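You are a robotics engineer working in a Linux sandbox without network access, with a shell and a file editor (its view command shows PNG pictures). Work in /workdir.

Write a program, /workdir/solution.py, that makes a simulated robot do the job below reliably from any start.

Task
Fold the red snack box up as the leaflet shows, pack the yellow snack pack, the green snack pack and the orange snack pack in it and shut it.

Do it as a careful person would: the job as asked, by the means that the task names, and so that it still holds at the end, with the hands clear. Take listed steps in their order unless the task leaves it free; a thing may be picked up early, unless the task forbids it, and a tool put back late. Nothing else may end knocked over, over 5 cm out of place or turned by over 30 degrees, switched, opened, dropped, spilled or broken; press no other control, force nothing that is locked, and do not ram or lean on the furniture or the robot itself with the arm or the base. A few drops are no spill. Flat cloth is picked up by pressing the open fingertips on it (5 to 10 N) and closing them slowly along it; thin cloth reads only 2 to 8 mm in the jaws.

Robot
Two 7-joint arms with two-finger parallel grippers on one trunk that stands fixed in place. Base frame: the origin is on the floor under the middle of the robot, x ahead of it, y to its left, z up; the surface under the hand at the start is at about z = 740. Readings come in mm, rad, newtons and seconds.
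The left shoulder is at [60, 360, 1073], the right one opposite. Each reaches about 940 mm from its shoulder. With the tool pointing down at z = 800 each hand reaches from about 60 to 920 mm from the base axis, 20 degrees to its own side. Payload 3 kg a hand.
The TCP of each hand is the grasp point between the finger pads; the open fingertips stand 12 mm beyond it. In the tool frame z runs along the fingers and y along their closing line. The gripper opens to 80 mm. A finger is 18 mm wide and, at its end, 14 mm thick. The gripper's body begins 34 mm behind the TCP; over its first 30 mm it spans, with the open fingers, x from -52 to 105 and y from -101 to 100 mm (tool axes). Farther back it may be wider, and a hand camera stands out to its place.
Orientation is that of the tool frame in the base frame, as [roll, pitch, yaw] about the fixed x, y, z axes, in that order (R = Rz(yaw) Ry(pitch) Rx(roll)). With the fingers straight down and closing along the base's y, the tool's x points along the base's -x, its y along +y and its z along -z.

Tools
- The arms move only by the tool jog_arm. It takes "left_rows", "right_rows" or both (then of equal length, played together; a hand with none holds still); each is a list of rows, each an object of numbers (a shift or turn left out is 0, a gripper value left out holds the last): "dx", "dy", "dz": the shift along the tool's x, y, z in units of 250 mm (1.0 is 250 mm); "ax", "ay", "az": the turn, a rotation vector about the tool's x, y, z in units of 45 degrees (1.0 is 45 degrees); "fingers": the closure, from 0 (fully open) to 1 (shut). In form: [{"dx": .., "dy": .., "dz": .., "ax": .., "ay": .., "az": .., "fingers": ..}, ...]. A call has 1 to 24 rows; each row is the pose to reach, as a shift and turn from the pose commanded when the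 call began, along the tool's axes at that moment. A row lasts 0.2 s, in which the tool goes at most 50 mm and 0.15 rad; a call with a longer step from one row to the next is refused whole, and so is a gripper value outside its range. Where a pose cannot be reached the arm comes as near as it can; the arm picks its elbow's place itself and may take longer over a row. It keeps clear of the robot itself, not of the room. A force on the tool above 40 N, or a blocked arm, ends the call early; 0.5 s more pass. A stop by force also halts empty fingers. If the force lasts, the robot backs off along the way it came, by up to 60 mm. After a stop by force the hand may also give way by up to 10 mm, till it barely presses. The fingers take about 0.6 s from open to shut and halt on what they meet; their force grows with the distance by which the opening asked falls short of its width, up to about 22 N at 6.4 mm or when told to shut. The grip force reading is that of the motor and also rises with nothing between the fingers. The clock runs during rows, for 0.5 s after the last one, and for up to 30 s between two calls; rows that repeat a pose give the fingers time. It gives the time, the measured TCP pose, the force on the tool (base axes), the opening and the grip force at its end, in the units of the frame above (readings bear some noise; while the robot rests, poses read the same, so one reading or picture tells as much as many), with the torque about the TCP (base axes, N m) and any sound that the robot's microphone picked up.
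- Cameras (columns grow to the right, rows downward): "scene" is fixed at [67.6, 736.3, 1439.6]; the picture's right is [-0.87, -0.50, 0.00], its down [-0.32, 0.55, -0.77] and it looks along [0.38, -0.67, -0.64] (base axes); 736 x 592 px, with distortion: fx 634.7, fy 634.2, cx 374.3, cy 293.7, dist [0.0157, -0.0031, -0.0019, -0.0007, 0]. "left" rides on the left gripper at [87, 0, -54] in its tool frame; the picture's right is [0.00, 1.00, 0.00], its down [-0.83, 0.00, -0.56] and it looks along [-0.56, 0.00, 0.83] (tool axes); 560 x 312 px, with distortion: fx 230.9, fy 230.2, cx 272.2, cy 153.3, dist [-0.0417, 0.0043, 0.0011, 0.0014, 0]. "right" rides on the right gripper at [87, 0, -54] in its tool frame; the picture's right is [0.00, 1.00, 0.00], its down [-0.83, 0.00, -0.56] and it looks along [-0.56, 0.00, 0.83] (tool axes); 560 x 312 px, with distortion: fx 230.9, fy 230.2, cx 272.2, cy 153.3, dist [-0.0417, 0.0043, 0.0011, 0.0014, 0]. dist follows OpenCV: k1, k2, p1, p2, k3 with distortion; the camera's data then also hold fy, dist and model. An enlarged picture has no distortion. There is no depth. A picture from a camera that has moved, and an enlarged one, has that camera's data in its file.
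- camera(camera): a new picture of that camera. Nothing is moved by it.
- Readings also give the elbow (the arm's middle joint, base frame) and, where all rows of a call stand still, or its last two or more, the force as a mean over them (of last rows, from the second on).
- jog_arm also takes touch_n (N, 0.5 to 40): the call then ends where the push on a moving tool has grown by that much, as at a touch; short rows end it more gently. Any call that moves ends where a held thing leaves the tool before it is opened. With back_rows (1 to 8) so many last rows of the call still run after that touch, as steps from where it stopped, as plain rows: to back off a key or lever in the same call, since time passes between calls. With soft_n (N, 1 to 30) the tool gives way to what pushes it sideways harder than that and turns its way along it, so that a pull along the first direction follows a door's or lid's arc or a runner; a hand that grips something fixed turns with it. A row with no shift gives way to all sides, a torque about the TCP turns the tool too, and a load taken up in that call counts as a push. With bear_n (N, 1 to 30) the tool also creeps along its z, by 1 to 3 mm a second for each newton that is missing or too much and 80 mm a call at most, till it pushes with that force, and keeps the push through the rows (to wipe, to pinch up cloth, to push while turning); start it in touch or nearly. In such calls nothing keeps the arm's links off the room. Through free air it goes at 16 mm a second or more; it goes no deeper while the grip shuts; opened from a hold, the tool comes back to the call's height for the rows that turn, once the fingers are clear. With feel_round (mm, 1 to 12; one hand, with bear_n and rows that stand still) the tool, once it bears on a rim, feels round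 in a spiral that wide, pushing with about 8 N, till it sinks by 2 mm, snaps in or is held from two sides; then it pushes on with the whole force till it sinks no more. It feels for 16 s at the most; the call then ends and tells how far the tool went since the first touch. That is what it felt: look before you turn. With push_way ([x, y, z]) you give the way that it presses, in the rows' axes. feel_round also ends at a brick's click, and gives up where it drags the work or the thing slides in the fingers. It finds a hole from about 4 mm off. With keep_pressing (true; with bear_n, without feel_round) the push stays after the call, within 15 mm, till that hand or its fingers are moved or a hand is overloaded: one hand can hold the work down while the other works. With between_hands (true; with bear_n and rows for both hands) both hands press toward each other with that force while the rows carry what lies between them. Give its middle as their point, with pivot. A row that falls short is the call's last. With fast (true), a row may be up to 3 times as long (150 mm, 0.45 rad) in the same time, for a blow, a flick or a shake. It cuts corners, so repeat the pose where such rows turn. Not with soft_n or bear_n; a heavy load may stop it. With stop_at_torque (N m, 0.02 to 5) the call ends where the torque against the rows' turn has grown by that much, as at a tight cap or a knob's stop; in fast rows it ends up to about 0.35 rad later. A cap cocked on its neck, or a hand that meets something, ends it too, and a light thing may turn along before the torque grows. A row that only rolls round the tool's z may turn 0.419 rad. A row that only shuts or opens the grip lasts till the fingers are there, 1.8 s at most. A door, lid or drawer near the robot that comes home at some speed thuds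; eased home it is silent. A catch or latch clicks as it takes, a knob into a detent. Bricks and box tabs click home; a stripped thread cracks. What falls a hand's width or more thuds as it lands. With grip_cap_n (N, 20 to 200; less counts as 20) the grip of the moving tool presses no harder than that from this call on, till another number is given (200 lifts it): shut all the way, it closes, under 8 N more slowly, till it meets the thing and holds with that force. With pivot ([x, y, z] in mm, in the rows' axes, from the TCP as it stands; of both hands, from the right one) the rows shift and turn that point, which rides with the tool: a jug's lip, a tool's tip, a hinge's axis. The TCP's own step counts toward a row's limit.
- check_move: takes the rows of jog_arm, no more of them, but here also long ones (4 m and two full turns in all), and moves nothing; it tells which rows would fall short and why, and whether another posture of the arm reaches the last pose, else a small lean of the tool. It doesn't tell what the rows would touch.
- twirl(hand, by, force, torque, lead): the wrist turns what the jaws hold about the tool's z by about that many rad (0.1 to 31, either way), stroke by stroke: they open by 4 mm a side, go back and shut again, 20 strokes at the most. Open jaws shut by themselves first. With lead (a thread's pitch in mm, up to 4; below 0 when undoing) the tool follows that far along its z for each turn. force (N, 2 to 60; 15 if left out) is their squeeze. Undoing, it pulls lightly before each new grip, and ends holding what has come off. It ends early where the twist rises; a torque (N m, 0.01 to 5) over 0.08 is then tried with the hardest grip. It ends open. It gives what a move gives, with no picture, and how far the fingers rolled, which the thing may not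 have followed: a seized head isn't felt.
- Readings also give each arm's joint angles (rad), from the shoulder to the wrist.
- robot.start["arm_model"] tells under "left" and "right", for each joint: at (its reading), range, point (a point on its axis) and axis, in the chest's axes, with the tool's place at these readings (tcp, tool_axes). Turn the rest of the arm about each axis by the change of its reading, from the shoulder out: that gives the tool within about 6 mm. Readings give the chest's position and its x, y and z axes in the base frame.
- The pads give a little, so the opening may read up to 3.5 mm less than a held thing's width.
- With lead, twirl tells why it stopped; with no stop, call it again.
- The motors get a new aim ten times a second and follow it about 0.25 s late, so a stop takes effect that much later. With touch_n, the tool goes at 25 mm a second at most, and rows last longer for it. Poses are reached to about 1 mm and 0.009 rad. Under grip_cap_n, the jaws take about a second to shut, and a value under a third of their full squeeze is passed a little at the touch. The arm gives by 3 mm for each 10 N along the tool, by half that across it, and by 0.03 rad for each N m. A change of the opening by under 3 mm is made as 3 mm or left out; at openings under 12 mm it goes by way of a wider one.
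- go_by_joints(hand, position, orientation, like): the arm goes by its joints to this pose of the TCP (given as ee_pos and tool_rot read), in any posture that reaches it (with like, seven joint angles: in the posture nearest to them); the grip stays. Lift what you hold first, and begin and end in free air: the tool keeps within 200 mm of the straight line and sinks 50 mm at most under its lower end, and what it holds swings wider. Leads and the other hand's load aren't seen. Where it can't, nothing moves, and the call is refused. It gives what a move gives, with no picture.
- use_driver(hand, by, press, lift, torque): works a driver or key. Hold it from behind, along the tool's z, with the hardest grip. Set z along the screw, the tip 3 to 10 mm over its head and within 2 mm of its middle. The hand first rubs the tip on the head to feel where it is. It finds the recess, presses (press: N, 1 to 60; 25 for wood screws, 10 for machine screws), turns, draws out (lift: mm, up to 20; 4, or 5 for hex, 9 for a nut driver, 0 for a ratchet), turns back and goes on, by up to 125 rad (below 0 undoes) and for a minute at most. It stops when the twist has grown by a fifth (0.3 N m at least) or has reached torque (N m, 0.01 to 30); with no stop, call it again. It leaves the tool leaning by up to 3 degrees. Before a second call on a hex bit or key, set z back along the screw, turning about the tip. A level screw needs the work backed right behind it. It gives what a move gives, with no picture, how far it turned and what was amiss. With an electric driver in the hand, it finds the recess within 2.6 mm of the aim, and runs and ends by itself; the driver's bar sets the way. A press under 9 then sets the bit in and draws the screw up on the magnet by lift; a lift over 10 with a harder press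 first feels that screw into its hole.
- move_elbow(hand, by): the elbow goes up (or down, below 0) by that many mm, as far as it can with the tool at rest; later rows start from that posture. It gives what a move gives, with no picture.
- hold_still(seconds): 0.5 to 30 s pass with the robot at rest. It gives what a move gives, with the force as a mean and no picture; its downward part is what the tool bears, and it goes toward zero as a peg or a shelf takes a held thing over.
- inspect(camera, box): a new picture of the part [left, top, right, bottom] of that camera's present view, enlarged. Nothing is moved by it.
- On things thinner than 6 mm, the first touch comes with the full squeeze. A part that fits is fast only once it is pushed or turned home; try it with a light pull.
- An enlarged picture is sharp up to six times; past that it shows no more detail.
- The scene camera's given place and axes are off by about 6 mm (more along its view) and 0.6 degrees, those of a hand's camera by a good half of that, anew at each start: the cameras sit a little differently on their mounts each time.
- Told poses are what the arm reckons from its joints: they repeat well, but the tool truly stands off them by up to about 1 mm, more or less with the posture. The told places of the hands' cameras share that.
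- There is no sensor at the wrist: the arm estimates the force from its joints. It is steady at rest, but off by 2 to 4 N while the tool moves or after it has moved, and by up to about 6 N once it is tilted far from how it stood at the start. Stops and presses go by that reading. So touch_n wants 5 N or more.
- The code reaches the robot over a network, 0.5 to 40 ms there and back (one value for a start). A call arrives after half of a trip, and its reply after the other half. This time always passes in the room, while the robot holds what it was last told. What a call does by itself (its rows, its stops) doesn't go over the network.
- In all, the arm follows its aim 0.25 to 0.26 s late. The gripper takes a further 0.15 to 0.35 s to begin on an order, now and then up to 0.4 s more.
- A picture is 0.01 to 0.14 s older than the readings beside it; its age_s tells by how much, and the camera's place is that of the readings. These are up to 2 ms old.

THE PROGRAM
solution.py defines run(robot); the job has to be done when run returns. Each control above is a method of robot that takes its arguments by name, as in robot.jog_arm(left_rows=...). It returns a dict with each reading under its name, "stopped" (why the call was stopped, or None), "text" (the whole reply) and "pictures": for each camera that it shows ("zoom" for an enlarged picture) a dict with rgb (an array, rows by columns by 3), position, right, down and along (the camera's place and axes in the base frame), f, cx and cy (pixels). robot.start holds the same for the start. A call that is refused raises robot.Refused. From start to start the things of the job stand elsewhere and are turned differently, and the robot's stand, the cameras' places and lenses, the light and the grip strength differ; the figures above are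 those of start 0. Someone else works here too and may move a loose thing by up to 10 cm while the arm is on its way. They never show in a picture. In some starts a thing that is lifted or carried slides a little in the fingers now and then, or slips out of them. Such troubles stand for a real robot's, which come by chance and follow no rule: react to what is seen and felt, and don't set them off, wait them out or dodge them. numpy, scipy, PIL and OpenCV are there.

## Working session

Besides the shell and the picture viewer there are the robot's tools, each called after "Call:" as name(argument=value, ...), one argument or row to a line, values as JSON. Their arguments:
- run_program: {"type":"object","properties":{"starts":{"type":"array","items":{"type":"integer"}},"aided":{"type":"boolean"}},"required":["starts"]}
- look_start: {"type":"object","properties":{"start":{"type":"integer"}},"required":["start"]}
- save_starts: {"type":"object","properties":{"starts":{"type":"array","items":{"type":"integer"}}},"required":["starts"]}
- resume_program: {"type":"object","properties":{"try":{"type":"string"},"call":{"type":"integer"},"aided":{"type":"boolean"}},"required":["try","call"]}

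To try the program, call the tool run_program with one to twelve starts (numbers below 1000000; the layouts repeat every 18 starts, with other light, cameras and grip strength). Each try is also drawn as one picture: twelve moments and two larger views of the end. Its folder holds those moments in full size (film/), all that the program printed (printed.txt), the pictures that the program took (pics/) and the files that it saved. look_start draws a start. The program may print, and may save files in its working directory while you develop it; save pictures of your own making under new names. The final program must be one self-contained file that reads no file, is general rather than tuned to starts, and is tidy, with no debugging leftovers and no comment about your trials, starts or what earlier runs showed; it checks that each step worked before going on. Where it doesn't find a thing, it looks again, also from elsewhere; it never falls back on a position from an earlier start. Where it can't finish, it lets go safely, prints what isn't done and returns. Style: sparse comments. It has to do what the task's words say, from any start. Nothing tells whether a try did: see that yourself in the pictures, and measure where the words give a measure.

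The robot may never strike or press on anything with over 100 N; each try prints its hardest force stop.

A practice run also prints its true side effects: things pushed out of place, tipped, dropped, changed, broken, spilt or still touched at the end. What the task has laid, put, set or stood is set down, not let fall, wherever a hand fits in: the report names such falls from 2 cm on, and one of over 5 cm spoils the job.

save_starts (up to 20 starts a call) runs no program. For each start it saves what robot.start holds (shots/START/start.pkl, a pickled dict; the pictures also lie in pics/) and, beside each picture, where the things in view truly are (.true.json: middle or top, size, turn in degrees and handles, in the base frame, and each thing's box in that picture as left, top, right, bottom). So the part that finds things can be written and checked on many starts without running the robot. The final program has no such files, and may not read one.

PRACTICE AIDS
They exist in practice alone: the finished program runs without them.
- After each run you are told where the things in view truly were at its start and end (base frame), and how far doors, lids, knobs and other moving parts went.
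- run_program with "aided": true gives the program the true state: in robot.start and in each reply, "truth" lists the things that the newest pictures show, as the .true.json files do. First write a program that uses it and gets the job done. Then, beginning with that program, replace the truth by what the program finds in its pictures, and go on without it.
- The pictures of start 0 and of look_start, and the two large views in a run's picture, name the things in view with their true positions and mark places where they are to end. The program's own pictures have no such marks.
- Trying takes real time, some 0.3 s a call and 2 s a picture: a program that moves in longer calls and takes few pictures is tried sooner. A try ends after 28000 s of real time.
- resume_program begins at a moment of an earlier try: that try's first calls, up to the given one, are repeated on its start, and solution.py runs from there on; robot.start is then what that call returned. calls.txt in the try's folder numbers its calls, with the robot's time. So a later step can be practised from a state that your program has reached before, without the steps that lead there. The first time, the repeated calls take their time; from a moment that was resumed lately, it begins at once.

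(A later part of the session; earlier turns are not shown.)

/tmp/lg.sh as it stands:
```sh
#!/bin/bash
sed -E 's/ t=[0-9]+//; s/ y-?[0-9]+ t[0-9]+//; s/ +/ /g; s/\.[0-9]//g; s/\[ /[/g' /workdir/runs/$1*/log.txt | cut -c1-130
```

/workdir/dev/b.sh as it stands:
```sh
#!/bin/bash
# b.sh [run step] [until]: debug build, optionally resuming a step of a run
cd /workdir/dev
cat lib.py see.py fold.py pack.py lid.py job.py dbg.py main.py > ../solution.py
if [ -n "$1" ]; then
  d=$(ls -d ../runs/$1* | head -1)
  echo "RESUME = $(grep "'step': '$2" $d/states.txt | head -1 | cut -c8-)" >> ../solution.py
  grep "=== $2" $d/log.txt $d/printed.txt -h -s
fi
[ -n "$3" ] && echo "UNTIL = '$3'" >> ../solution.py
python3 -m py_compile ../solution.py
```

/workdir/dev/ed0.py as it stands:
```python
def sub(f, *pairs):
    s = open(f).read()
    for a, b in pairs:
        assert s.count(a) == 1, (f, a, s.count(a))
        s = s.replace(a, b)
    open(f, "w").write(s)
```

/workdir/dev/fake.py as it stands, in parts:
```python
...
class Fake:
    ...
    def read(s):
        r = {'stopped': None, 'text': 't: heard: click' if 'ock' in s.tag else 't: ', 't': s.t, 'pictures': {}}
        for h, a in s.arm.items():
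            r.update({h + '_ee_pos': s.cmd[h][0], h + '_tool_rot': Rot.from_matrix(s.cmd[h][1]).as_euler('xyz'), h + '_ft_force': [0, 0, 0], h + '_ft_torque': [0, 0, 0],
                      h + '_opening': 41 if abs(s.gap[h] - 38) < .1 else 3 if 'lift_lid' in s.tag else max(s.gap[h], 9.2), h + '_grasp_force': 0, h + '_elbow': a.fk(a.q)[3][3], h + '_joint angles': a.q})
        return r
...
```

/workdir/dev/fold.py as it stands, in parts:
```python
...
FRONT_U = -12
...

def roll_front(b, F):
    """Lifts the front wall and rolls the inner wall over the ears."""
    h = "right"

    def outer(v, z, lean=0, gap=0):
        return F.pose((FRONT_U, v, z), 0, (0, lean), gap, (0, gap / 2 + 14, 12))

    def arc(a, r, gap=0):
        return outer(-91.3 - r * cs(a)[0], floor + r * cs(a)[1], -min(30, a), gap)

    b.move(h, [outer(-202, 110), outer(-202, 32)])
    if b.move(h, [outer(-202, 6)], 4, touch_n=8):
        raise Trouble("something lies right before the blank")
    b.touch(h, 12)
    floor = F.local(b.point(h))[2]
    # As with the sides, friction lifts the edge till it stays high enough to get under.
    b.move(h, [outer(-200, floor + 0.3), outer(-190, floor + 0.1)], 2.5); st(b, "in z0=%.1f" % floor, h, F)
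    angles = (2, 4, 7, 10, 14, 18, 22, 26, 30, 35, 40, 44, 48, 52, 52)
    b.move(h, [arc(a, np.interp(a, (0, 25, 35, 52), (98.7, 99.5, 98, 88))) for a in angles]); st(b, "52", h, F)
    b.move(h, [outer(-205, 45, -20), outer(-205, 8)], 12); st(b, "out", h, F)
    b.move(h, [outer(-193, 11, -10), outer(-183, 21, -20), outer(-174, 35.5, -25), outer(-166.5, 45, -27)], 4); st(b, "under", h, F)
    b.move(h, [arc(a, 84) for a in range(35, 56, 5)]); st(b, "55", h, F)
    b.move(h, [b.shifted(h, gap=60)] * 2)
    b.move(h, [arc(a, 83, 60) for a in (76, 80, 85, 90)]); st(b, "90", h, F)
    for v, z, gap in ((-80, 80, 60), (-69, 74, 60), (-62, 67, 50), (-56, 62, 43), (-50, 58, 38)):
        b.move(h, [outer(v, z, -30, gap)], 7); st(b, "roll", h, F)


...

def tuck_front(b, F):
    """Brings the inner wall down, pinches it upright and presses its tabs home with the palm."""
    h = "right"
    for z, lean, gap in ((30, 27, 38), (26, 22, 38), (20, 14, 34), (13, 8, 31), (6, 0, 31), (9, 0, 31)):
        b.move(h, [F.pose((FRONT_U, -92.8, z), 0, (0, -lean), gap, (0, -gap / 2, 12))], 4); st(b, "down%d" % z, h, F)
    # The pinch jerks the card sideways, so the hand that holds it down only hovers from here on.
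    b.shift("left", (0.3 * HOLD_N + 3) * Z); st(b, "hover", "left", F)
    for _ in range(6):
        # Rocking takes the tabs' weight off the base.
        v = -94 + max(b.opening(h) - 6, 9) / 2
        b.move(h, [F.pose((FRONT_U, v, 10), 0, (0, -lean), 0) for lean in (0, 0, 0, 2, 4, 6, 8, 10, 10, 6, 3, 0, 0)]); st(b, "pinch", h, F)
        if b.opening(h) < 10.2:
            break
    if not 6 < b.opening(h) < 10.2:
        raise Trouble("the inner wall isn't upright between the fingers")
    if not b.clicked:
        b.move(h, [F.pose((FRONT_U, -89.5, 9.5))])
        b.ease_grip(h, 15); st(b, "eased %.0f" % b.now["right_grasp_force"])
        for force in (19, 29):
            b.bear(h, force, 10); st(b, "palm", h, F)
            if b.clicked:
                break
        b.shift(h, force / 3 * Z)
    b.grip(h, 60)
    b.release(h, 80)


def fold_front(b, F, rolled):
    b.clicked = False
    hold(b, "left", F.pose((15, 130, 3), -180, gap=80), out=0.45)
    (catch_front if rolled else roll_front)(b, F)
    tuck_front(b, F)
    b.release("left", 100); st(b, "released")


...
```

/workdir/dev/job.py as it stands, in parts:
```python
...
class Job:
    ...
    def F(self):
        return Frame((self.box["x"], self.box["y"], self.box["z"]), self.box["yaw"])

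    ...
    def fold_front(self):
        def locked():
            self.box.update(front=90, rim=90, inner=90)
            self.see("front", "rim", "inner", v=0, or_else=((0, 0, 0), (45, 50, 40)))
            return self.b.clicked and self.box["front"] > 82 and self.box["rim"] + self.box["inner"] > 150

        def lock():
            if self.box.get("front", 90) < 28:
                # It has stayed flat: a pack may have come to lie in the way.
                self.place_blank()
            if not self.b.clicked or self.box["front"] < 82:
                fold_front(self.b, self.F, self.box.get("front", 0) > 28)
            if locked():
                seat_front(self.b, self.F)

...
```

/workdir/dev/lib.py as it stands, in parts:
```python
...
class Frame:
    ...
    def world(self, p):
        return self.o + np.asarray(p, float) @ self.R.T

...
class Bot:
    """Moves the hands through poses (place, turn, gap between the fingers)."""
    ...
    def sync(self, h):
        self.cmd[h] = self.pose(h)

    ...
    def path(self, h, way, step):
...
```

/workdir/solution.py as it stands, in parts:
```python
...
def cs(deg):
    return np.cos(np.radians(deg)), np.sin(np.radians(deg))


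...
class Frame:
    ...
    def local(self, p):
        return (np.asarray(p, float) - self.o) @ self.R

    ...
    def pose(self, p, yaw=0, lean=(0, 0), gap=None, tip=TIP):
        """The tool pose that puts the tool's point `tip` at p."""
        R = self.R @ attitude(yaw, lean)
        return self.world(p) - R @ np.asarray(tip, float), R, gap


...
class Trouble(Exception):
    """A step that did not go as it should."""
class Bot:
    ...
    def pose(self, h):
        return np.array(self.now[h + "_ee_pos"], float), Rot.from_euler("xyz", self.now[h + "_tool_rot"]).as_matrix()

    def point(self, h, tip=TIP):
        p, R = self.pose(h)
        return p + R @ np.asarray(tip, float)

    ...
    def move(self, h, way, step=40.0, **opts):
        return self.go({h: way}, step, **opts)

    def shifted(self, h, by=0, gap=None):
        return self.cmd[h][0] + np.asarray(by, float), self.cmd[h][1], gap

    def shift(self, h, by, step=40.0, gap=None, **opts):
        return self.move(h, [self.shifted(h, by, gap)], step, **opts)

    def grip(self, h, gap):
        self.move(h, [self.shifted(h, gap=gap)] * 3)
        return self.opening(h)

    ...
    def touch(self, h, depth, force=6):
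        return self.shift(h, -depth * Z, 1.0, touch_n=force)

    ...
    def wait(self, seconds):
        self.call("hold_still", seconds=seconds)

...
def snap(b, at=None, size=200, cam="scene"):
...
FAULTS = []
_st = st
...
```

```bash
cd /workdir/dev && ./b.sh 083_start0 'lock the front' 'lock the front wall'; cat >> ../solution.py <<'E'
catch_front = roll_front
GP = [20, 15]
_st3 = st
def st(b, tag, *a):
    _st3(b, tag, *a)
    if GP and tag == "down9":
        b.shift("right", 6 * Z); b.grip("right", GP.pop(0)); _st3(b, "half pinch", *a); b.wait(3)
        b.grip("right", 60); b.shift("right", 70 * Z)
        raise Trouble("injected")
E
```

```text
=== lock the front wall call 146 t=315
```

Call:
resume_program(
  try="083_start0",
  call=146,
  aided=true,
)

```text
start 0: the program ran to its end; ended at 560 s after 136 calls; force stops 0; side effects: none; picture: runs/097_start0/film.png
truly, at the start (base frame, mm): red snack box middle [435.0, 100.0, 753.0], turned -5.0 degrees; yellow snack pack middle [572.0, -180.0, 762.0], turned -95.0 degrees; red snack box inside top [435.0, 102.0, 755.0], turned -5.0 degrees; green snack pack middle [419.0, -254.0, 762.0], turned -88.0 degrees; orange snack pack middle [360.0, -230.0, 762.0], turned -89.0 degrees; order box leaflet middle [758.0, 45.0, 873.0], turned -79.0 degrees; red snack box right back ear middle [556.0, 205.0, 753.0], turned to 0.0 degrees (shut 90.0, open 0.0); red snack box right side middle [545.0, 90.0, 753.0], turned to 0.0 degrees (shut 90.0, open 0.0); red snack box right lid wing middle [557.0, 320.0, 753.0], turned to 0.0 degrees (shut 90.0, open 0.0); red snack box inner wall middle [418.0, -70.0, 753.0], turned to 0.0 degrees (shut 90.0, open 0.0); red snack box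 back wall middle [446.0, 216.0, 753.0], turned to -0.0 degrees (shut 90.0, open 0.0); red snack box wall top middle [421.0, -43.0, 753.0], turned to -0.0 degrees (shut 90.0, open 0.0); order box board middle [445.0, 70.0, 746.0], turned -90.0 degrees; red snack box lid middle [456.0, 327.0, 753.0], turned to 0.0 degrees (shut 90.0, open 0.0); red snack box right front ear middle [534.0, -27.0, 753.0], turned to -0.0 degrees (shut 90.0, open 0.0); red snack box front wall middle [424.0, -15.0, 753.0], turned to -0.0 degrees (shut 90.0, open 0.0)
truly, at the end (base frame, mm): red snack box middle [399.0, 108.0, 754.0], turned -3.0 degrees; yellow snack pack middle [572.0, -180.0, 762.0], turned -95.0 degrees; red snack box inside top [399.0, 110.0, 755.0], turned -3.0 degrees; green snack pack middle [419.0, -254.0, 762.0], turned -88.0 degrees; orange snack pack middle [360.0, -230.0, 762.0], turned -89.0 degrees; red snack box lid flap middle [416.0, 441.0, 754.0], turned to 0.1 degrees (shut 90.0, open 0.0); red snack box lid middle [411.0, 335.0, 753.0], turned to 0.0 degrees (shut 90.0, open 0.0); red snack box right lid wing middle [512.0, 333.0, 754.0], turned to 0.2 degrees (shut 90.0, open 0.0); red snack box left lid wing middle [310.0, 344.0, 754.0], turned to 0.1 degrees (shut 90.0, open 0.0); red snack box back wall middle [405.0, 224.0, 754.0], turned to -0.0 degrees (shut 90.0, open 0.0); red snack box right back ear middle [462.0, 194.0, 778.0], turned to 88.4 degrees (shut 90.0, open 0.0); red snack box left back ear middle [345.0, 200.0, 778.0], turned to 88.9 degrees (shut 90.0, open 0.0); red snack box wall top middle [394.0, 20.0, 803.0], turned to 88.9 degrees (shut 90.0, open 0.0); red snack box right front ear middle [451.0, 17.0, 778.0], turned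 to 89.6 degrees (shut 90.0, open 0.0); red snack box front wall middle [394.0, 16.0, 778.0], turned to 89.4 degrees (shut 90.0, open 0.0)
truly, parts that move: red snack box right back ear turns from 90 (shut) to 0 (open) degrees: 0 at the start, 0 to 88.8 on the way, 88.4 at the end; red snack box right side turns from 90 (shut) to 0 (open) degrees: 0 at the start, 0 to 90.6 on the way, 90.3 at the end; red snack box right lid wing turns from 90 (shut) to 0 (open) degrees: 0 at the start, 0 to 0.2 on the way, 0.2 at the end; red snack box inner wall turns from 90 (shut) to 0 (open) degrees: 0 at the start, -0.7 to 100 on the way, 90.2 at the end; red snack box back wall turns from 90 (shut) to 0 (open) degrees: -0 at the start, -0.1 to 2.4 on the way, -0 at the end; red snack box wall top turns from 90 (shut) to 0 (open) degrees: -0 at the start, -0.1 to 98.5 on the way, 88.9 at the end; red snack box lid turns from 90 (shut) to 0 (open) degrees: 0 at the start, 0 to 0.4 on the way, 0 at the end; red snack box right front ear turns from 90 (shut) to 0 (open) degrees: -0 at the start, -0 to 90.7 on the way, 89.6 at the end
lock the front wall: injected
FAIL call 32 t=372 box 398,98,753 y-3 t0 FW=52 WT=57 IW=33
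lock the front wall: injected
FAIL call 72 t=445 box 399,100,753 y-4 t0 FW=52 WT=57 IW=41 BW=-0
end t=560 box 399,108,754 y-3 t0 fFE=90 nBE=89 fBE=88 FW=89 WT=89 BW=-0 LID=0 nW=0 fW=0 FL=0
```

```bash
/tmp/lg.sh 097 | grep -vE "^(in z0|out|lock the|52|under|55| HANDS)" | tail -n +13
```

```text
down9 [-11 -78 8] F[0 -0 -1] gap 31/4N box 398,98,754 
half pinch [-11 -80 14] F[-2 -10 1] gap 24/13N box 398,98,754 IW=60
FAIL call 32 box 398,98,753 FW=52 WT=57 IW=33
SEE#0 l share 09 at 398 98 -3 err 0 0 -0 FW=55(52) WT=42(57) IW=44(33)
90 [-11 -130. 61] F[0. -0 -1] gap 60/0N box 398,98,753 
roll [-11 -118 58] F[0 0 -0] gap 60/0N box 398,98,753 
roll [-11 -107 52] F[-0 0 -0] gap 60/0N box 398,98,753 FW=57 WT=63
roll [-11 -96. 47] F[-0 0 -1] gap 50/0N box 398,98,753 FW=61 WT=69 IW=37
roll [-11. -87 44] F[-0 0 0] gap 43/1N box 399,98,753 FW=70
roll [-11 -79 41] F[-0 -1 0] gap 35/2N box 399,98,754 FW=89 WT=65
down30 [-11 -77 38] F[-0 -2 -0] gap 36/3N box 399,98,754 WT=69
down26 [-11 -76 34. ] F[0 -3 2. ] gap 37/4N box 399,98,753 WT=75 IW=40
down20 [-11 -76 24] F[0 -0 2] gap 33/1N box 399,100,753 WT=89 IW=46
down13 [-11 -77 16. ] F[-0 -1 2] gap 30/2N box 399,100,753 WT=97 IW=50
down6 [-11 -77 7] F[-1. -0 2] gap 30/2N box 399,100,753 IW=56
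down9 [-12. -77 8] F[-0 0 -0] gap 30/2N box 399,100,754 
half pinch [-12 -80 14] F[-1 -6 0] gap 23/18N box 399,100,757 WT=92 IW=69 BW=2
FAIL call 72 box 399,100,753 FW=52 WT=57 IW=41 BW=-0
SEE#1 l share 09 at 399 99 -3 err -0 -0 -0 FW=54(52) WT=48(57) IW=46(41)
90 [-12 -128 61] F[-0 2 -1] gap 59/0N box 399,99,753 
roll [-12 -118 57] F[0 2 0] gap 59/0N box 399,99,753 
roll [-12 -107 52] F[0 0 -1] gap 59/0N box 399,99,753 WT=59
roll [-12 -95 47] F[1. 2 0] gap 49/0N box 399,99,753 FW=57 WT=64 IW=45
roll [-12 -86 44] F[1 0 0] gap 43/1N box 399,99,753 FW=72 WT=62
roll [-12 -79 41] F[0 -3 -0] gap 35/2N box 399,99,754 FW=90 WT=60 IW=43
down30 [-12 -79 39] F[-1 -9 1] gap 31/6N box 399,100,754 WT=68 IW=49
down26 [-12 -75 34] F[1 -3 1] gap 39/3N box 399,100,753 IW=46
down20 [-12 -77 26] F[1. -5 5] gap 33/3N box 399,100,753 WT=80 IW=54
down13 [-12 -78 17] F[-2 -2 4] gap 31/4N box 399,100,753 WT=88 IW=58
down6 [-12 -78 7] F[1 -3 1] gap 31/3N box 399,100,753 WT=90 IW=62
down9 [-12 -78 9] F[2 -1 -2] gap 31/3N box 399,100,754 
hover [15 130 5] F[3 1 -1] gap 79/0N box 399,102,754 FW=88
 HEARD heard: click, click
pinch [-12 -80 11] F[-0 0 -1] gap 9/19N box 399,108,756 WT=80 IW=100
released box 399,108,754 
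SEE#2 l share 09 at 399 108 -3 err 0 0 -0 FW=88(90) WT=88(80) IW=90(99)
seat [-44 -81 52] F[-3 1 13] gap 0/16N box 399,108,753 FW=90 WT=88 IW=91
seat [45 -81 51] F[-4. 0 14] gap 0/18N box 399,108,753 
SEE#3 l share 08 at 399 107 -3 err 0 -0 -0 FW=88(89) WT=90(89) IW=90(90)
end box 399,108,754 fFE=90 nBE=89 fBE=88 FW=89 WT=89 BW=-0 LID=0 nW=0 fW=0 FL=0
```

```bash
cd /workdir/dev && python3 - <<'E'
s=open('fold.py').read()
a=s.index('def roll_front'); z=s.index('def tuck_front')
s=s[:a]+'''def roll_front(b, F, start):
    """Lifts the front wall, which is raised by `start`, and rolls the inner wall over the ears."""
    h, floor = "right", 0

    def outer(v, z, lean=0, gap=0):
        return F.pose((FRONT_U, v, z), 0, (0, lean), gap, (0, gap / 2 + 14, 12))

    def arc(a, r, gap=0):
        return outer(-91.3 - r * cs(a)[0], floor + r * cs(a)[1], -min(30, a), gap)

    b.move(h, [outer(-202, 110), outer(-202, 32 if start < 12 else 80)])
    if start < 12:
        if b.move(h, [outer(-202, 6)], 4, touch_n=8):
            raise Trouble("something lies right before the blank")
        b.touch(h, 12)
        floor = F.local(b.point(h))[2]
        # As with the sides, friction lifts the edge till it stays high enough to get under.
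        b.move(h, [outer(-200, floor + 0.3), outer(-190, floor + 0.1)], 2.5); st(b, "in z0=%.1f" % floor, h, F)
        angles = (2, 4, 7, 10, 14, 18, 22, 26, 30, 35, 40, 44, 48, 52, 52)
        b.move(h, [arc(a, np.interp(a, (0, 25, 35, 52), (98.7, 99.5, 98, 88))) for a in angles]); st(b, "52", h, F)
    under = [outer(-205, 8), outer(-193, 11, -10), outer(-183, 21, -20)] if start < 28 else [outer(-200, 36, -25)]
    b.move(h, [outer(-205, 45, -20), under[0]], 12); st(b, "out", h, F)
    b.move(h, under[1:] + [outer(-174, 35.5, -25), outer(-166.5, 45, -27)], 4); st(b, "under", h, F)
    b.move(h, [arc(a, 84) for a in range(35, 56, 5)]); st(b, "55", h, F)
    b.move(h, [b.shifted(h, gap=60)] * 2)
    b.move(h, [arc(a, 83, 60) for a in (76, 80, 85, 90)]); st(b, "90", h, F)
    for v, z, gap in ((-80, 80, 60), (-69, 74, 60), (-62, 67, 50), (-56, 62, 43), (-50, 58, 38)):
        b.move(h, [outer(v, z, -30, gap)], 7); st(b, "roll", h, F)


'''+s[z:]
open('fold.py','w').write(s)
from ed0 import sub
sub('fold.py', ("def fold_front(b, F, rolled):", "def fold_front(b, F, start):"), ("    (catch_front if rolled else roll_front)(b, F)\n", "    roll_front(b, F, start)\n"))
sub('job.py', ('self.box.get("front", 0) > 28)', 'self.box.get("front", 0))'),
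  ("# It has stayed flat: a pack", "# It has stayed low: a pack"),
  ("or_else=((0, 0, 0), (45, 50, 40)))", "or_else=((0, 0, 0), (45, 40, 0), (52, 55, 40)))"))
E
python3 fin.py /tmp/x.py; ./b.sh 083_start2 'lock the front' 'lock the front wall'; cat >> ../solution.py <<'E'
FAULTS[:] = ['52', 'under', '55', '90', 'roll', 'down30']
_rep = Job.repeat
Job.repeat = lambda s, w, a, d, t=3, whole=False: _rep(s, w, a, d, 8, whole)
E
```

```text
unused: []
undefined: []
1328 lines; 0 over 120; 0 over 130; semicolons: []
=== lock the front wall call 144 t=320
```

Call:
resume_program(
  try="083_start2",
  call=144,
  aided=true,
)

```text
start 2: the program ran to its end; ended at 725 s after 200 calls; force stops 1, the hardest at 40 N; side effects: none; picture: runs/098_start2/film.png
truly, at the start (base frame, mm): red snack box middle [447.0, 275.0, 753.0], turned -5.0 degrees; yellow snack pack middle [596.0, -65.0, 762.0], turned -53.0 degrees; red snack box inside top [447.0, 277.0, 755.0], turned -5.0 degrees; green snack pack middle [489.0, -92.0, 762.0], turned -92.0 degrees; orange snack pack middle [359.0, -80.0, 762.0], turned -108.0 degrees; red snack box right back ear middle [568.0, 380.0, 753.0], turned to 0.0 degrees (shut 90.0, open 0.0); red snack box right lid wing middle [569.0, 495.0, 753.0], turned to 0.0 degrees (shut 90.0, open 0.0); red snack box back wall middle [458.0, 391.0, 753.0], turned to -0.0 degrees (shut 90.0, open 0.0); red snack box lid middle [468.0, 502.0, 753.0], turned to 0.0 degrees (shut 90.0, open 0.0); red snack box inner wall middle [431.0, 104.0, 753.0], turned to 0.0 degrees (shut 90.0, open 0.0); red snack box wall top middle [433.0, 132.0, 753.0], turned to -0.0 degrees (shut 90.0, open 0.0); red snack box right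 side middle [558.0, 265.0, 753.0], turned to 0.0 degrees (shut 90.0, open 0.0); red snack box right front ear middle [546.0, 148.0, 753.0], turned to -0.0 degrees (shut 90.0, open 0.0); red snack box left lid wing middle [368.0, 514.0, 753.0], turned to 0.0 degrees (shut 90.0, open 0.0); red snack box left back ear middle [347.0, 401.0, 753.0], turned to 0.0 degrees (shut 90.0, open 0.0); red snack box lid flap middle [478.0, 608.0, 753.0], turned to -0.0 degrees (shut 90.0, open 0.0)
truly, at the end (base frame, mm): red snack box middle [428.0, 246.0, 753.0], turned -3.0 degrees; yellow snack pack middle [597.0, -65.0, 762.0], turned -53.0 degrees; red snack box inside top [428.0, 248.0, 755.0], turned -3.0 degrees; green snack pack middle [490.0, -92.0, 762.0], turned -92.0 degrees; orange snack pack middle [360.0, -80.0, 762.0], turned -108.0 degrees; red snack box lid middle [441.0, 473.0, 753.0], turned to 0.0 degrees (shut 90.0, open 0.0); red snack box lid flap middle [447.0, 579.0, 754.0], turned to 0.1 degrees (shut 90.0, open 0.0); red snack box left lid wing middle [340.0, 482.0, 754.0], turned to 0.1 degrees (shut 90.0, open 0.0); red snack box right lid wing middle [542.0, 471.0, 754.0], turned to 0.2 degrees (shut 90.0, open 0.0); red snack box left back ear middle [375.0, 338.0, 777.0], turned to 89.4 degrees (shut 90.0, open 0.0); red snack box back wall middle [435.0, 362.0, 753.0], turned to -0.0 degrees (shut 90.0, open 0.0); red snack box right back ear middle [492.0, 331.0, 778.0], turned to 89.5 degrees (shut 90.0, open 0.0); red snack box left side middle [342.0, 251.0, 778.0], turned to 91.0 degrees (shut 90.0, open 0.0); red snack box right side middle [514.0, 241.0, 778.0], turned to 90.2 degrees (shut 90.0, open 0.0); order box board middle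 [490.0, 208.0, 746.0], turned -90.0 degrees; red snack box wall top middle [423.0, 158.0, 803.0], turned to 87.5 degrees (shut 90.0, open 0.0)
truly, parts that move: red snack box right back ear turns from 90 (shut) to 0 (open) degrees: 0 at the start, -59.4 to 154.1 on the way, 89.5 at the end; red snack box right lid wing turns from 90 (shut) to 0 (open) degrees: 0 at the start, 0 to 0.2 on the way, 0.2 at the end; red snack box back wall turns from 90 (shut) to 0 (open) degrees: -0 at the start, -0.9 to 1.9 on the way, -0 at the end; red snack box lid turns from 90 (shut) to 0 (open) degrees: 0 at the start, 0 to 0.8 on the way, 0 at the end; red snack box inner wall turns from 90 (shut) to 0 (open) degrees: 0 at the start, -0.8 to 99.8 on the way, 91.7 at the end; red snack box wall top turns from 90 (shut) to 0 (open) degrees: -0 at the start, -0.1 to 98.6 on the way, 87.5 at the end; red snack box right side turns from 90 (shut) to 0 (open) degrees: 0 at the start, 0 to 154.9 on the way, 90.2 at the end; red snack box right front ear turns from 90 (shut) to 0 (open) degrees: -0 at the start, -52.2 to 153.4 on the way, 89.6 at the end
lock the front wall: injected at 52
FAIL call 9 t=343 box 425,239,753 y-3 t0 
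lock the front wall: injected at under
FAIL call 35 t=402 box 425,239,754 y-3 t0 
lock the front wall: injected at 55
FAIL call 62 t=463 box 426,239,756 y-3 t1 
lock the front wall: injected at 90
FAIL call 91 t=528 box 426,239,754 y-3 t0 
lock the front wall: injected at roll
FAIL call 111 t=570 box 426,239,753 y-3 t0 
lock the front wall: injected at down30
FAIL call 136 t=617 box 427,239,753 y-3 t0 
end t=724 box 428,246,753 y-3 t0 nS=91 fS=90 nBE=89 fBE=90 WT=88 BW=-0 LID=0 nW=0 fW=0 FL=0
```

```bash
/tmp/lg.sh 098 | grep -vE "^(lock the| HANDS|down[2169]|FAIL)" | sed -E 's/ gap [^ ]+//; s/ box [0-9]+,/ /'
```

```text
=== lock the front wall call 0
in z0=-0 [-12 -207 -0] F[-2 -12 3] 238,753 fS=90 nFE=89 fFE=89 nBE=90 fBE=90
52 [-12 -158 62] F[-0 -4 2] 239,753 FW=17 WT=51 IW=14
SEE#0 l share 05 at 424 238 -3 err 0 -0 -0 FW=4(3) WT=53(23) IW=106(-1)
PACKS#1 y [191. -293.] err [2. 0.] 0 | g [85. -327.] err [1. -0.] -1 | o [-49. -322.] err [-2. 0.] -3
goal [419 223 752] 0
SEE#2 l share 05 at 424 239 -3 err 0 -0 -0 
in z0=-0 [-11 -206 0] F[-3 -11. 5] 239,753 FW=-0 WT=28 IW=2
52 [-11 -157 62] F[2 -1 1] 239,754 FW=20 WT=53 IW=10
out [-11 -219 8. ] F[-0 -0 0] 239,753 FW=5 WT=26 IW=1
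under [-11 -179 38] F[-0 -1 0] 239,754 FW=12 WT=37 IW=4
SEE#3 l share 07 at 424 239 -3 err -0 0 -0 FW=6(5) WT=36(26) IW=-12(1)
PACKS#4 y [190. -294.] err [2. 0.] 0 | g [84. -327.] err [1. -0.] -0 | o [-50. -322.] err [-2. 1.] -3
goal [419 223 752] 0
SEE#5 l share 07 at 424 239 -3 err -0 0 -0 
in z0=-0 [-11 -206 0] F[-1 -9. 5] 239,753 FW=-0 WT=34
52 [-11 -157 62] F[-0 -2 3. ] 239,753 FW=18 WT=56 IW=10
out [-11 -219 7] F[-0 0 0] 239,753 FW=5 WT=27 IW=1
under [-11 -179. 38] F[0 -1 0. ] 239,754 FW=12 WT=38 IW=4
55 [-11 -152 61] F[-0 -2 1] 239,756 FW=24 WT=53 IW=8
SEE#6 l share 07 at 425 239 -3 err -0 -0 -0 FW=7(6) WT=30(27) IW=-4(1)
PACKS#7 y [189. -293.] err [2. 0.] 0 | g [83. -327.] err [1. 0.] -0 | o [-51. -321.] err [-2. 1.] -3
goal [419 223 752] 0
SEE#8 l share 07 at 425 238 -3 err -0 -0 -0 
in z0=-0 [-12 -205 0] F[-0 -6 3] 239,753 FW=0 WT=38 IW=4
52 [-12 -158 62] F[-0 -2 1] 239,753 FW=19 WT=54 IW=9
out [-11 -219 7] F[0 -1 -0] 239,753 FW=8 WT=28 IW=1
under [-12. -179 38] F[1 -1 0] 239,753 FW=14 WT=36 IW=3
55 [-12 -152 61] F[-0 -1 1] 239,756 FW=26 WT=51 IW=8
90 [-12 -129 60] F[0 -1 1] 239,754 FW=67 WT=46
SEE#9 l share 08 at 426 238 -3 err 0 -0 -0 FW=36(36) WT=32(28) IW=-3(1)
out [-15 -213 28] F[0 -0 0] 239,753 FW=36 WT=28 IW=1
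under [-14 -180 37] F[0 0 0] 239,753 
55 [-15 -152 60] F[-0 -0 2] 239,753 FW=42
90 [-15 -130 59] F[0 -0 1. ] 239,753 FW=74 WT=38 IW=3
roll [-15 -119 57] F[1 -1 3. ] 239,753 FW=80 WT=42
SEE#10 l share 08 at 426 238 -3 err -0 -0 -0 FW=43(44) WT=34(28) IW=-3(1)
out [-12 -213 29] F[0 -0 2. ] 239,753 FW=44 WT=28 IW=1
under [-11 -179 38. ] F[-0 -0 0] 239,753 
55 [-11 -152 61] F[0 -0 0] 239,753 
90 [-11 -130 60] F[0 -1 0] 239,753 FW=75 WT=35 IW=3
roll [-11 -118 58] F[-0 -1 2] 239,753 FW=81 WT=38
roll [-11 -107 52] F[-0 -0 4] 239,753 FW=85 WT=48 IW=6
roll [-11 -95 49] F[-0 -0 6] 239,753 nS=91 FW=90 WT=52
roll [-11 -88 45] F[-1 -4 7] 239,753 nFE=90 WT=70 IW=8
roll [-11 -79 42] F[0 -2 5] 239,753 WT=81
down30 [-11. -76 39] F[-0 -1 5] 239,753 WT=88
SEE#11 l share 07 at 426 238 -3 err -0 -0 -0 FW=48(51) WT=51(47) IW=1(1)
out [-11 -213 30] F[0 -0 1] 238,753 FW=51 WT=47 IW=1
under [-11 -179 39] F[-0 -0 0] 238,753 
55 [-11 -151 61] F[0 0 1] 238,753 
90 [-11 -129 61] F[0 -1. 1] 238,753 FW=67 WT=52
roll [-12. -118 58] F[0 -1. 2] 238,753 FW=73 WT=57
roll [-11 -107 52] F[-0 -1. 2] 238,753 FW=77 WT=64 IW=3
roll [-11 -96. 48] F[0 -0 4. ] 238,753 FW=81 WT=72 IW=5
roll [-11 -86 45] F[0 -0 3. ] 238,753 FW=86 WT=79
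roll [-11 -78 42] F[0. -1 2] 238,753 FW=90 WT=83
down30 [-11 -76 40] F[-0 -1 3] 238,753 WT=88
hover [15. 130 5] F[1 -0 0] 238,754 
 HEARD heard: click, click
pinch [-11 -81 9] F[-0 -0 0] 246,754 WT=81 IW=100
released 245,754 
SEE#12 l share 09 at 428 245 -3 err 0 0 -0 FW=89(90) WT=91(81) IW=90(98)
seat [-46 -81 51] F[-0 -1 14] 246,753 WT=87 IW=92
seat [46 -81 51] F[-3. -2 14] 246,753 
SEE#13 l share 09 at 427 245 -3 err -0 -0 -0 FW=89(89) WT=92(88) IW=90(92)
end 246,753 nS=91 fS=90 nBE=89 fBE=90 WT=88 BW=-0 LID=0 nW=0 fW=0 FL=0
```

```bash
cd /workdir/dev && python3 fin.py old/final6.py && cp lib.py see.py fold.py pack.py lid.py job.py old/c14/; cat > fz.py <<'E'

_go = Bot.go
def _gofz(self, ways, step=40.0, carry=False, **opts):
    if not hasattr(self, "rng"):
        self.rng = np.random.default_rng(SEED + int(self.robot.start["pictures"]["scene"]["rgb"].sum()) % 100000); self.lastf = -1e9
    paths = {h: self.path(h, w, step) for h, w in ways.items()}
    import traceback
    names = [f.name + ":%d" % f.lineno for f in traceback.extract_stack()[:-1] if f.name not in ("move", "<lambda>", "repeat", "shift", "run")]
    low = [i for v in paths.values() for i, p in enumerate(v) if p[0][2] < 830 or any(k in names[-1] for k in ("lid", "back"))]
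    if low and self.stage != "find the blank" and self.now["t"] > self.lastf + GAP and not any(k in n for n in names for k in ("let_go", "fly", "release")) and self.rng.random() < P_FAULT:
        self.lastf = self.now["t"]; k = int(self.rng.choice(low)) + 1
        if _go(self, {h: v[:k] for h, v in paths.items()}, 60, carry, **opts):
            return True
        for h in ways: self.sync(h)
        raise Trouble("FZ %s row %d/%d" % (" ".join(names[-2:]), k, len(paths[h])))
    return _go(self, ways, step, carry, **opts)
Bot.go = _gofz
def fail(job):
    _st(job.b, "fail call %d" % job.b.n); snap(job.b, job.F.world((0, 50, 40)), 260)
SEED, GAP, P_FAULT = 1, 60, 0.06
E
./b.sh; cat fz.py >> ../solution.py; python3 -m py_compile ../solution.py
```

```text
unused: []
undefined: []
1328 lines; 0 over 120; 0 over 130; semicolons: []
```

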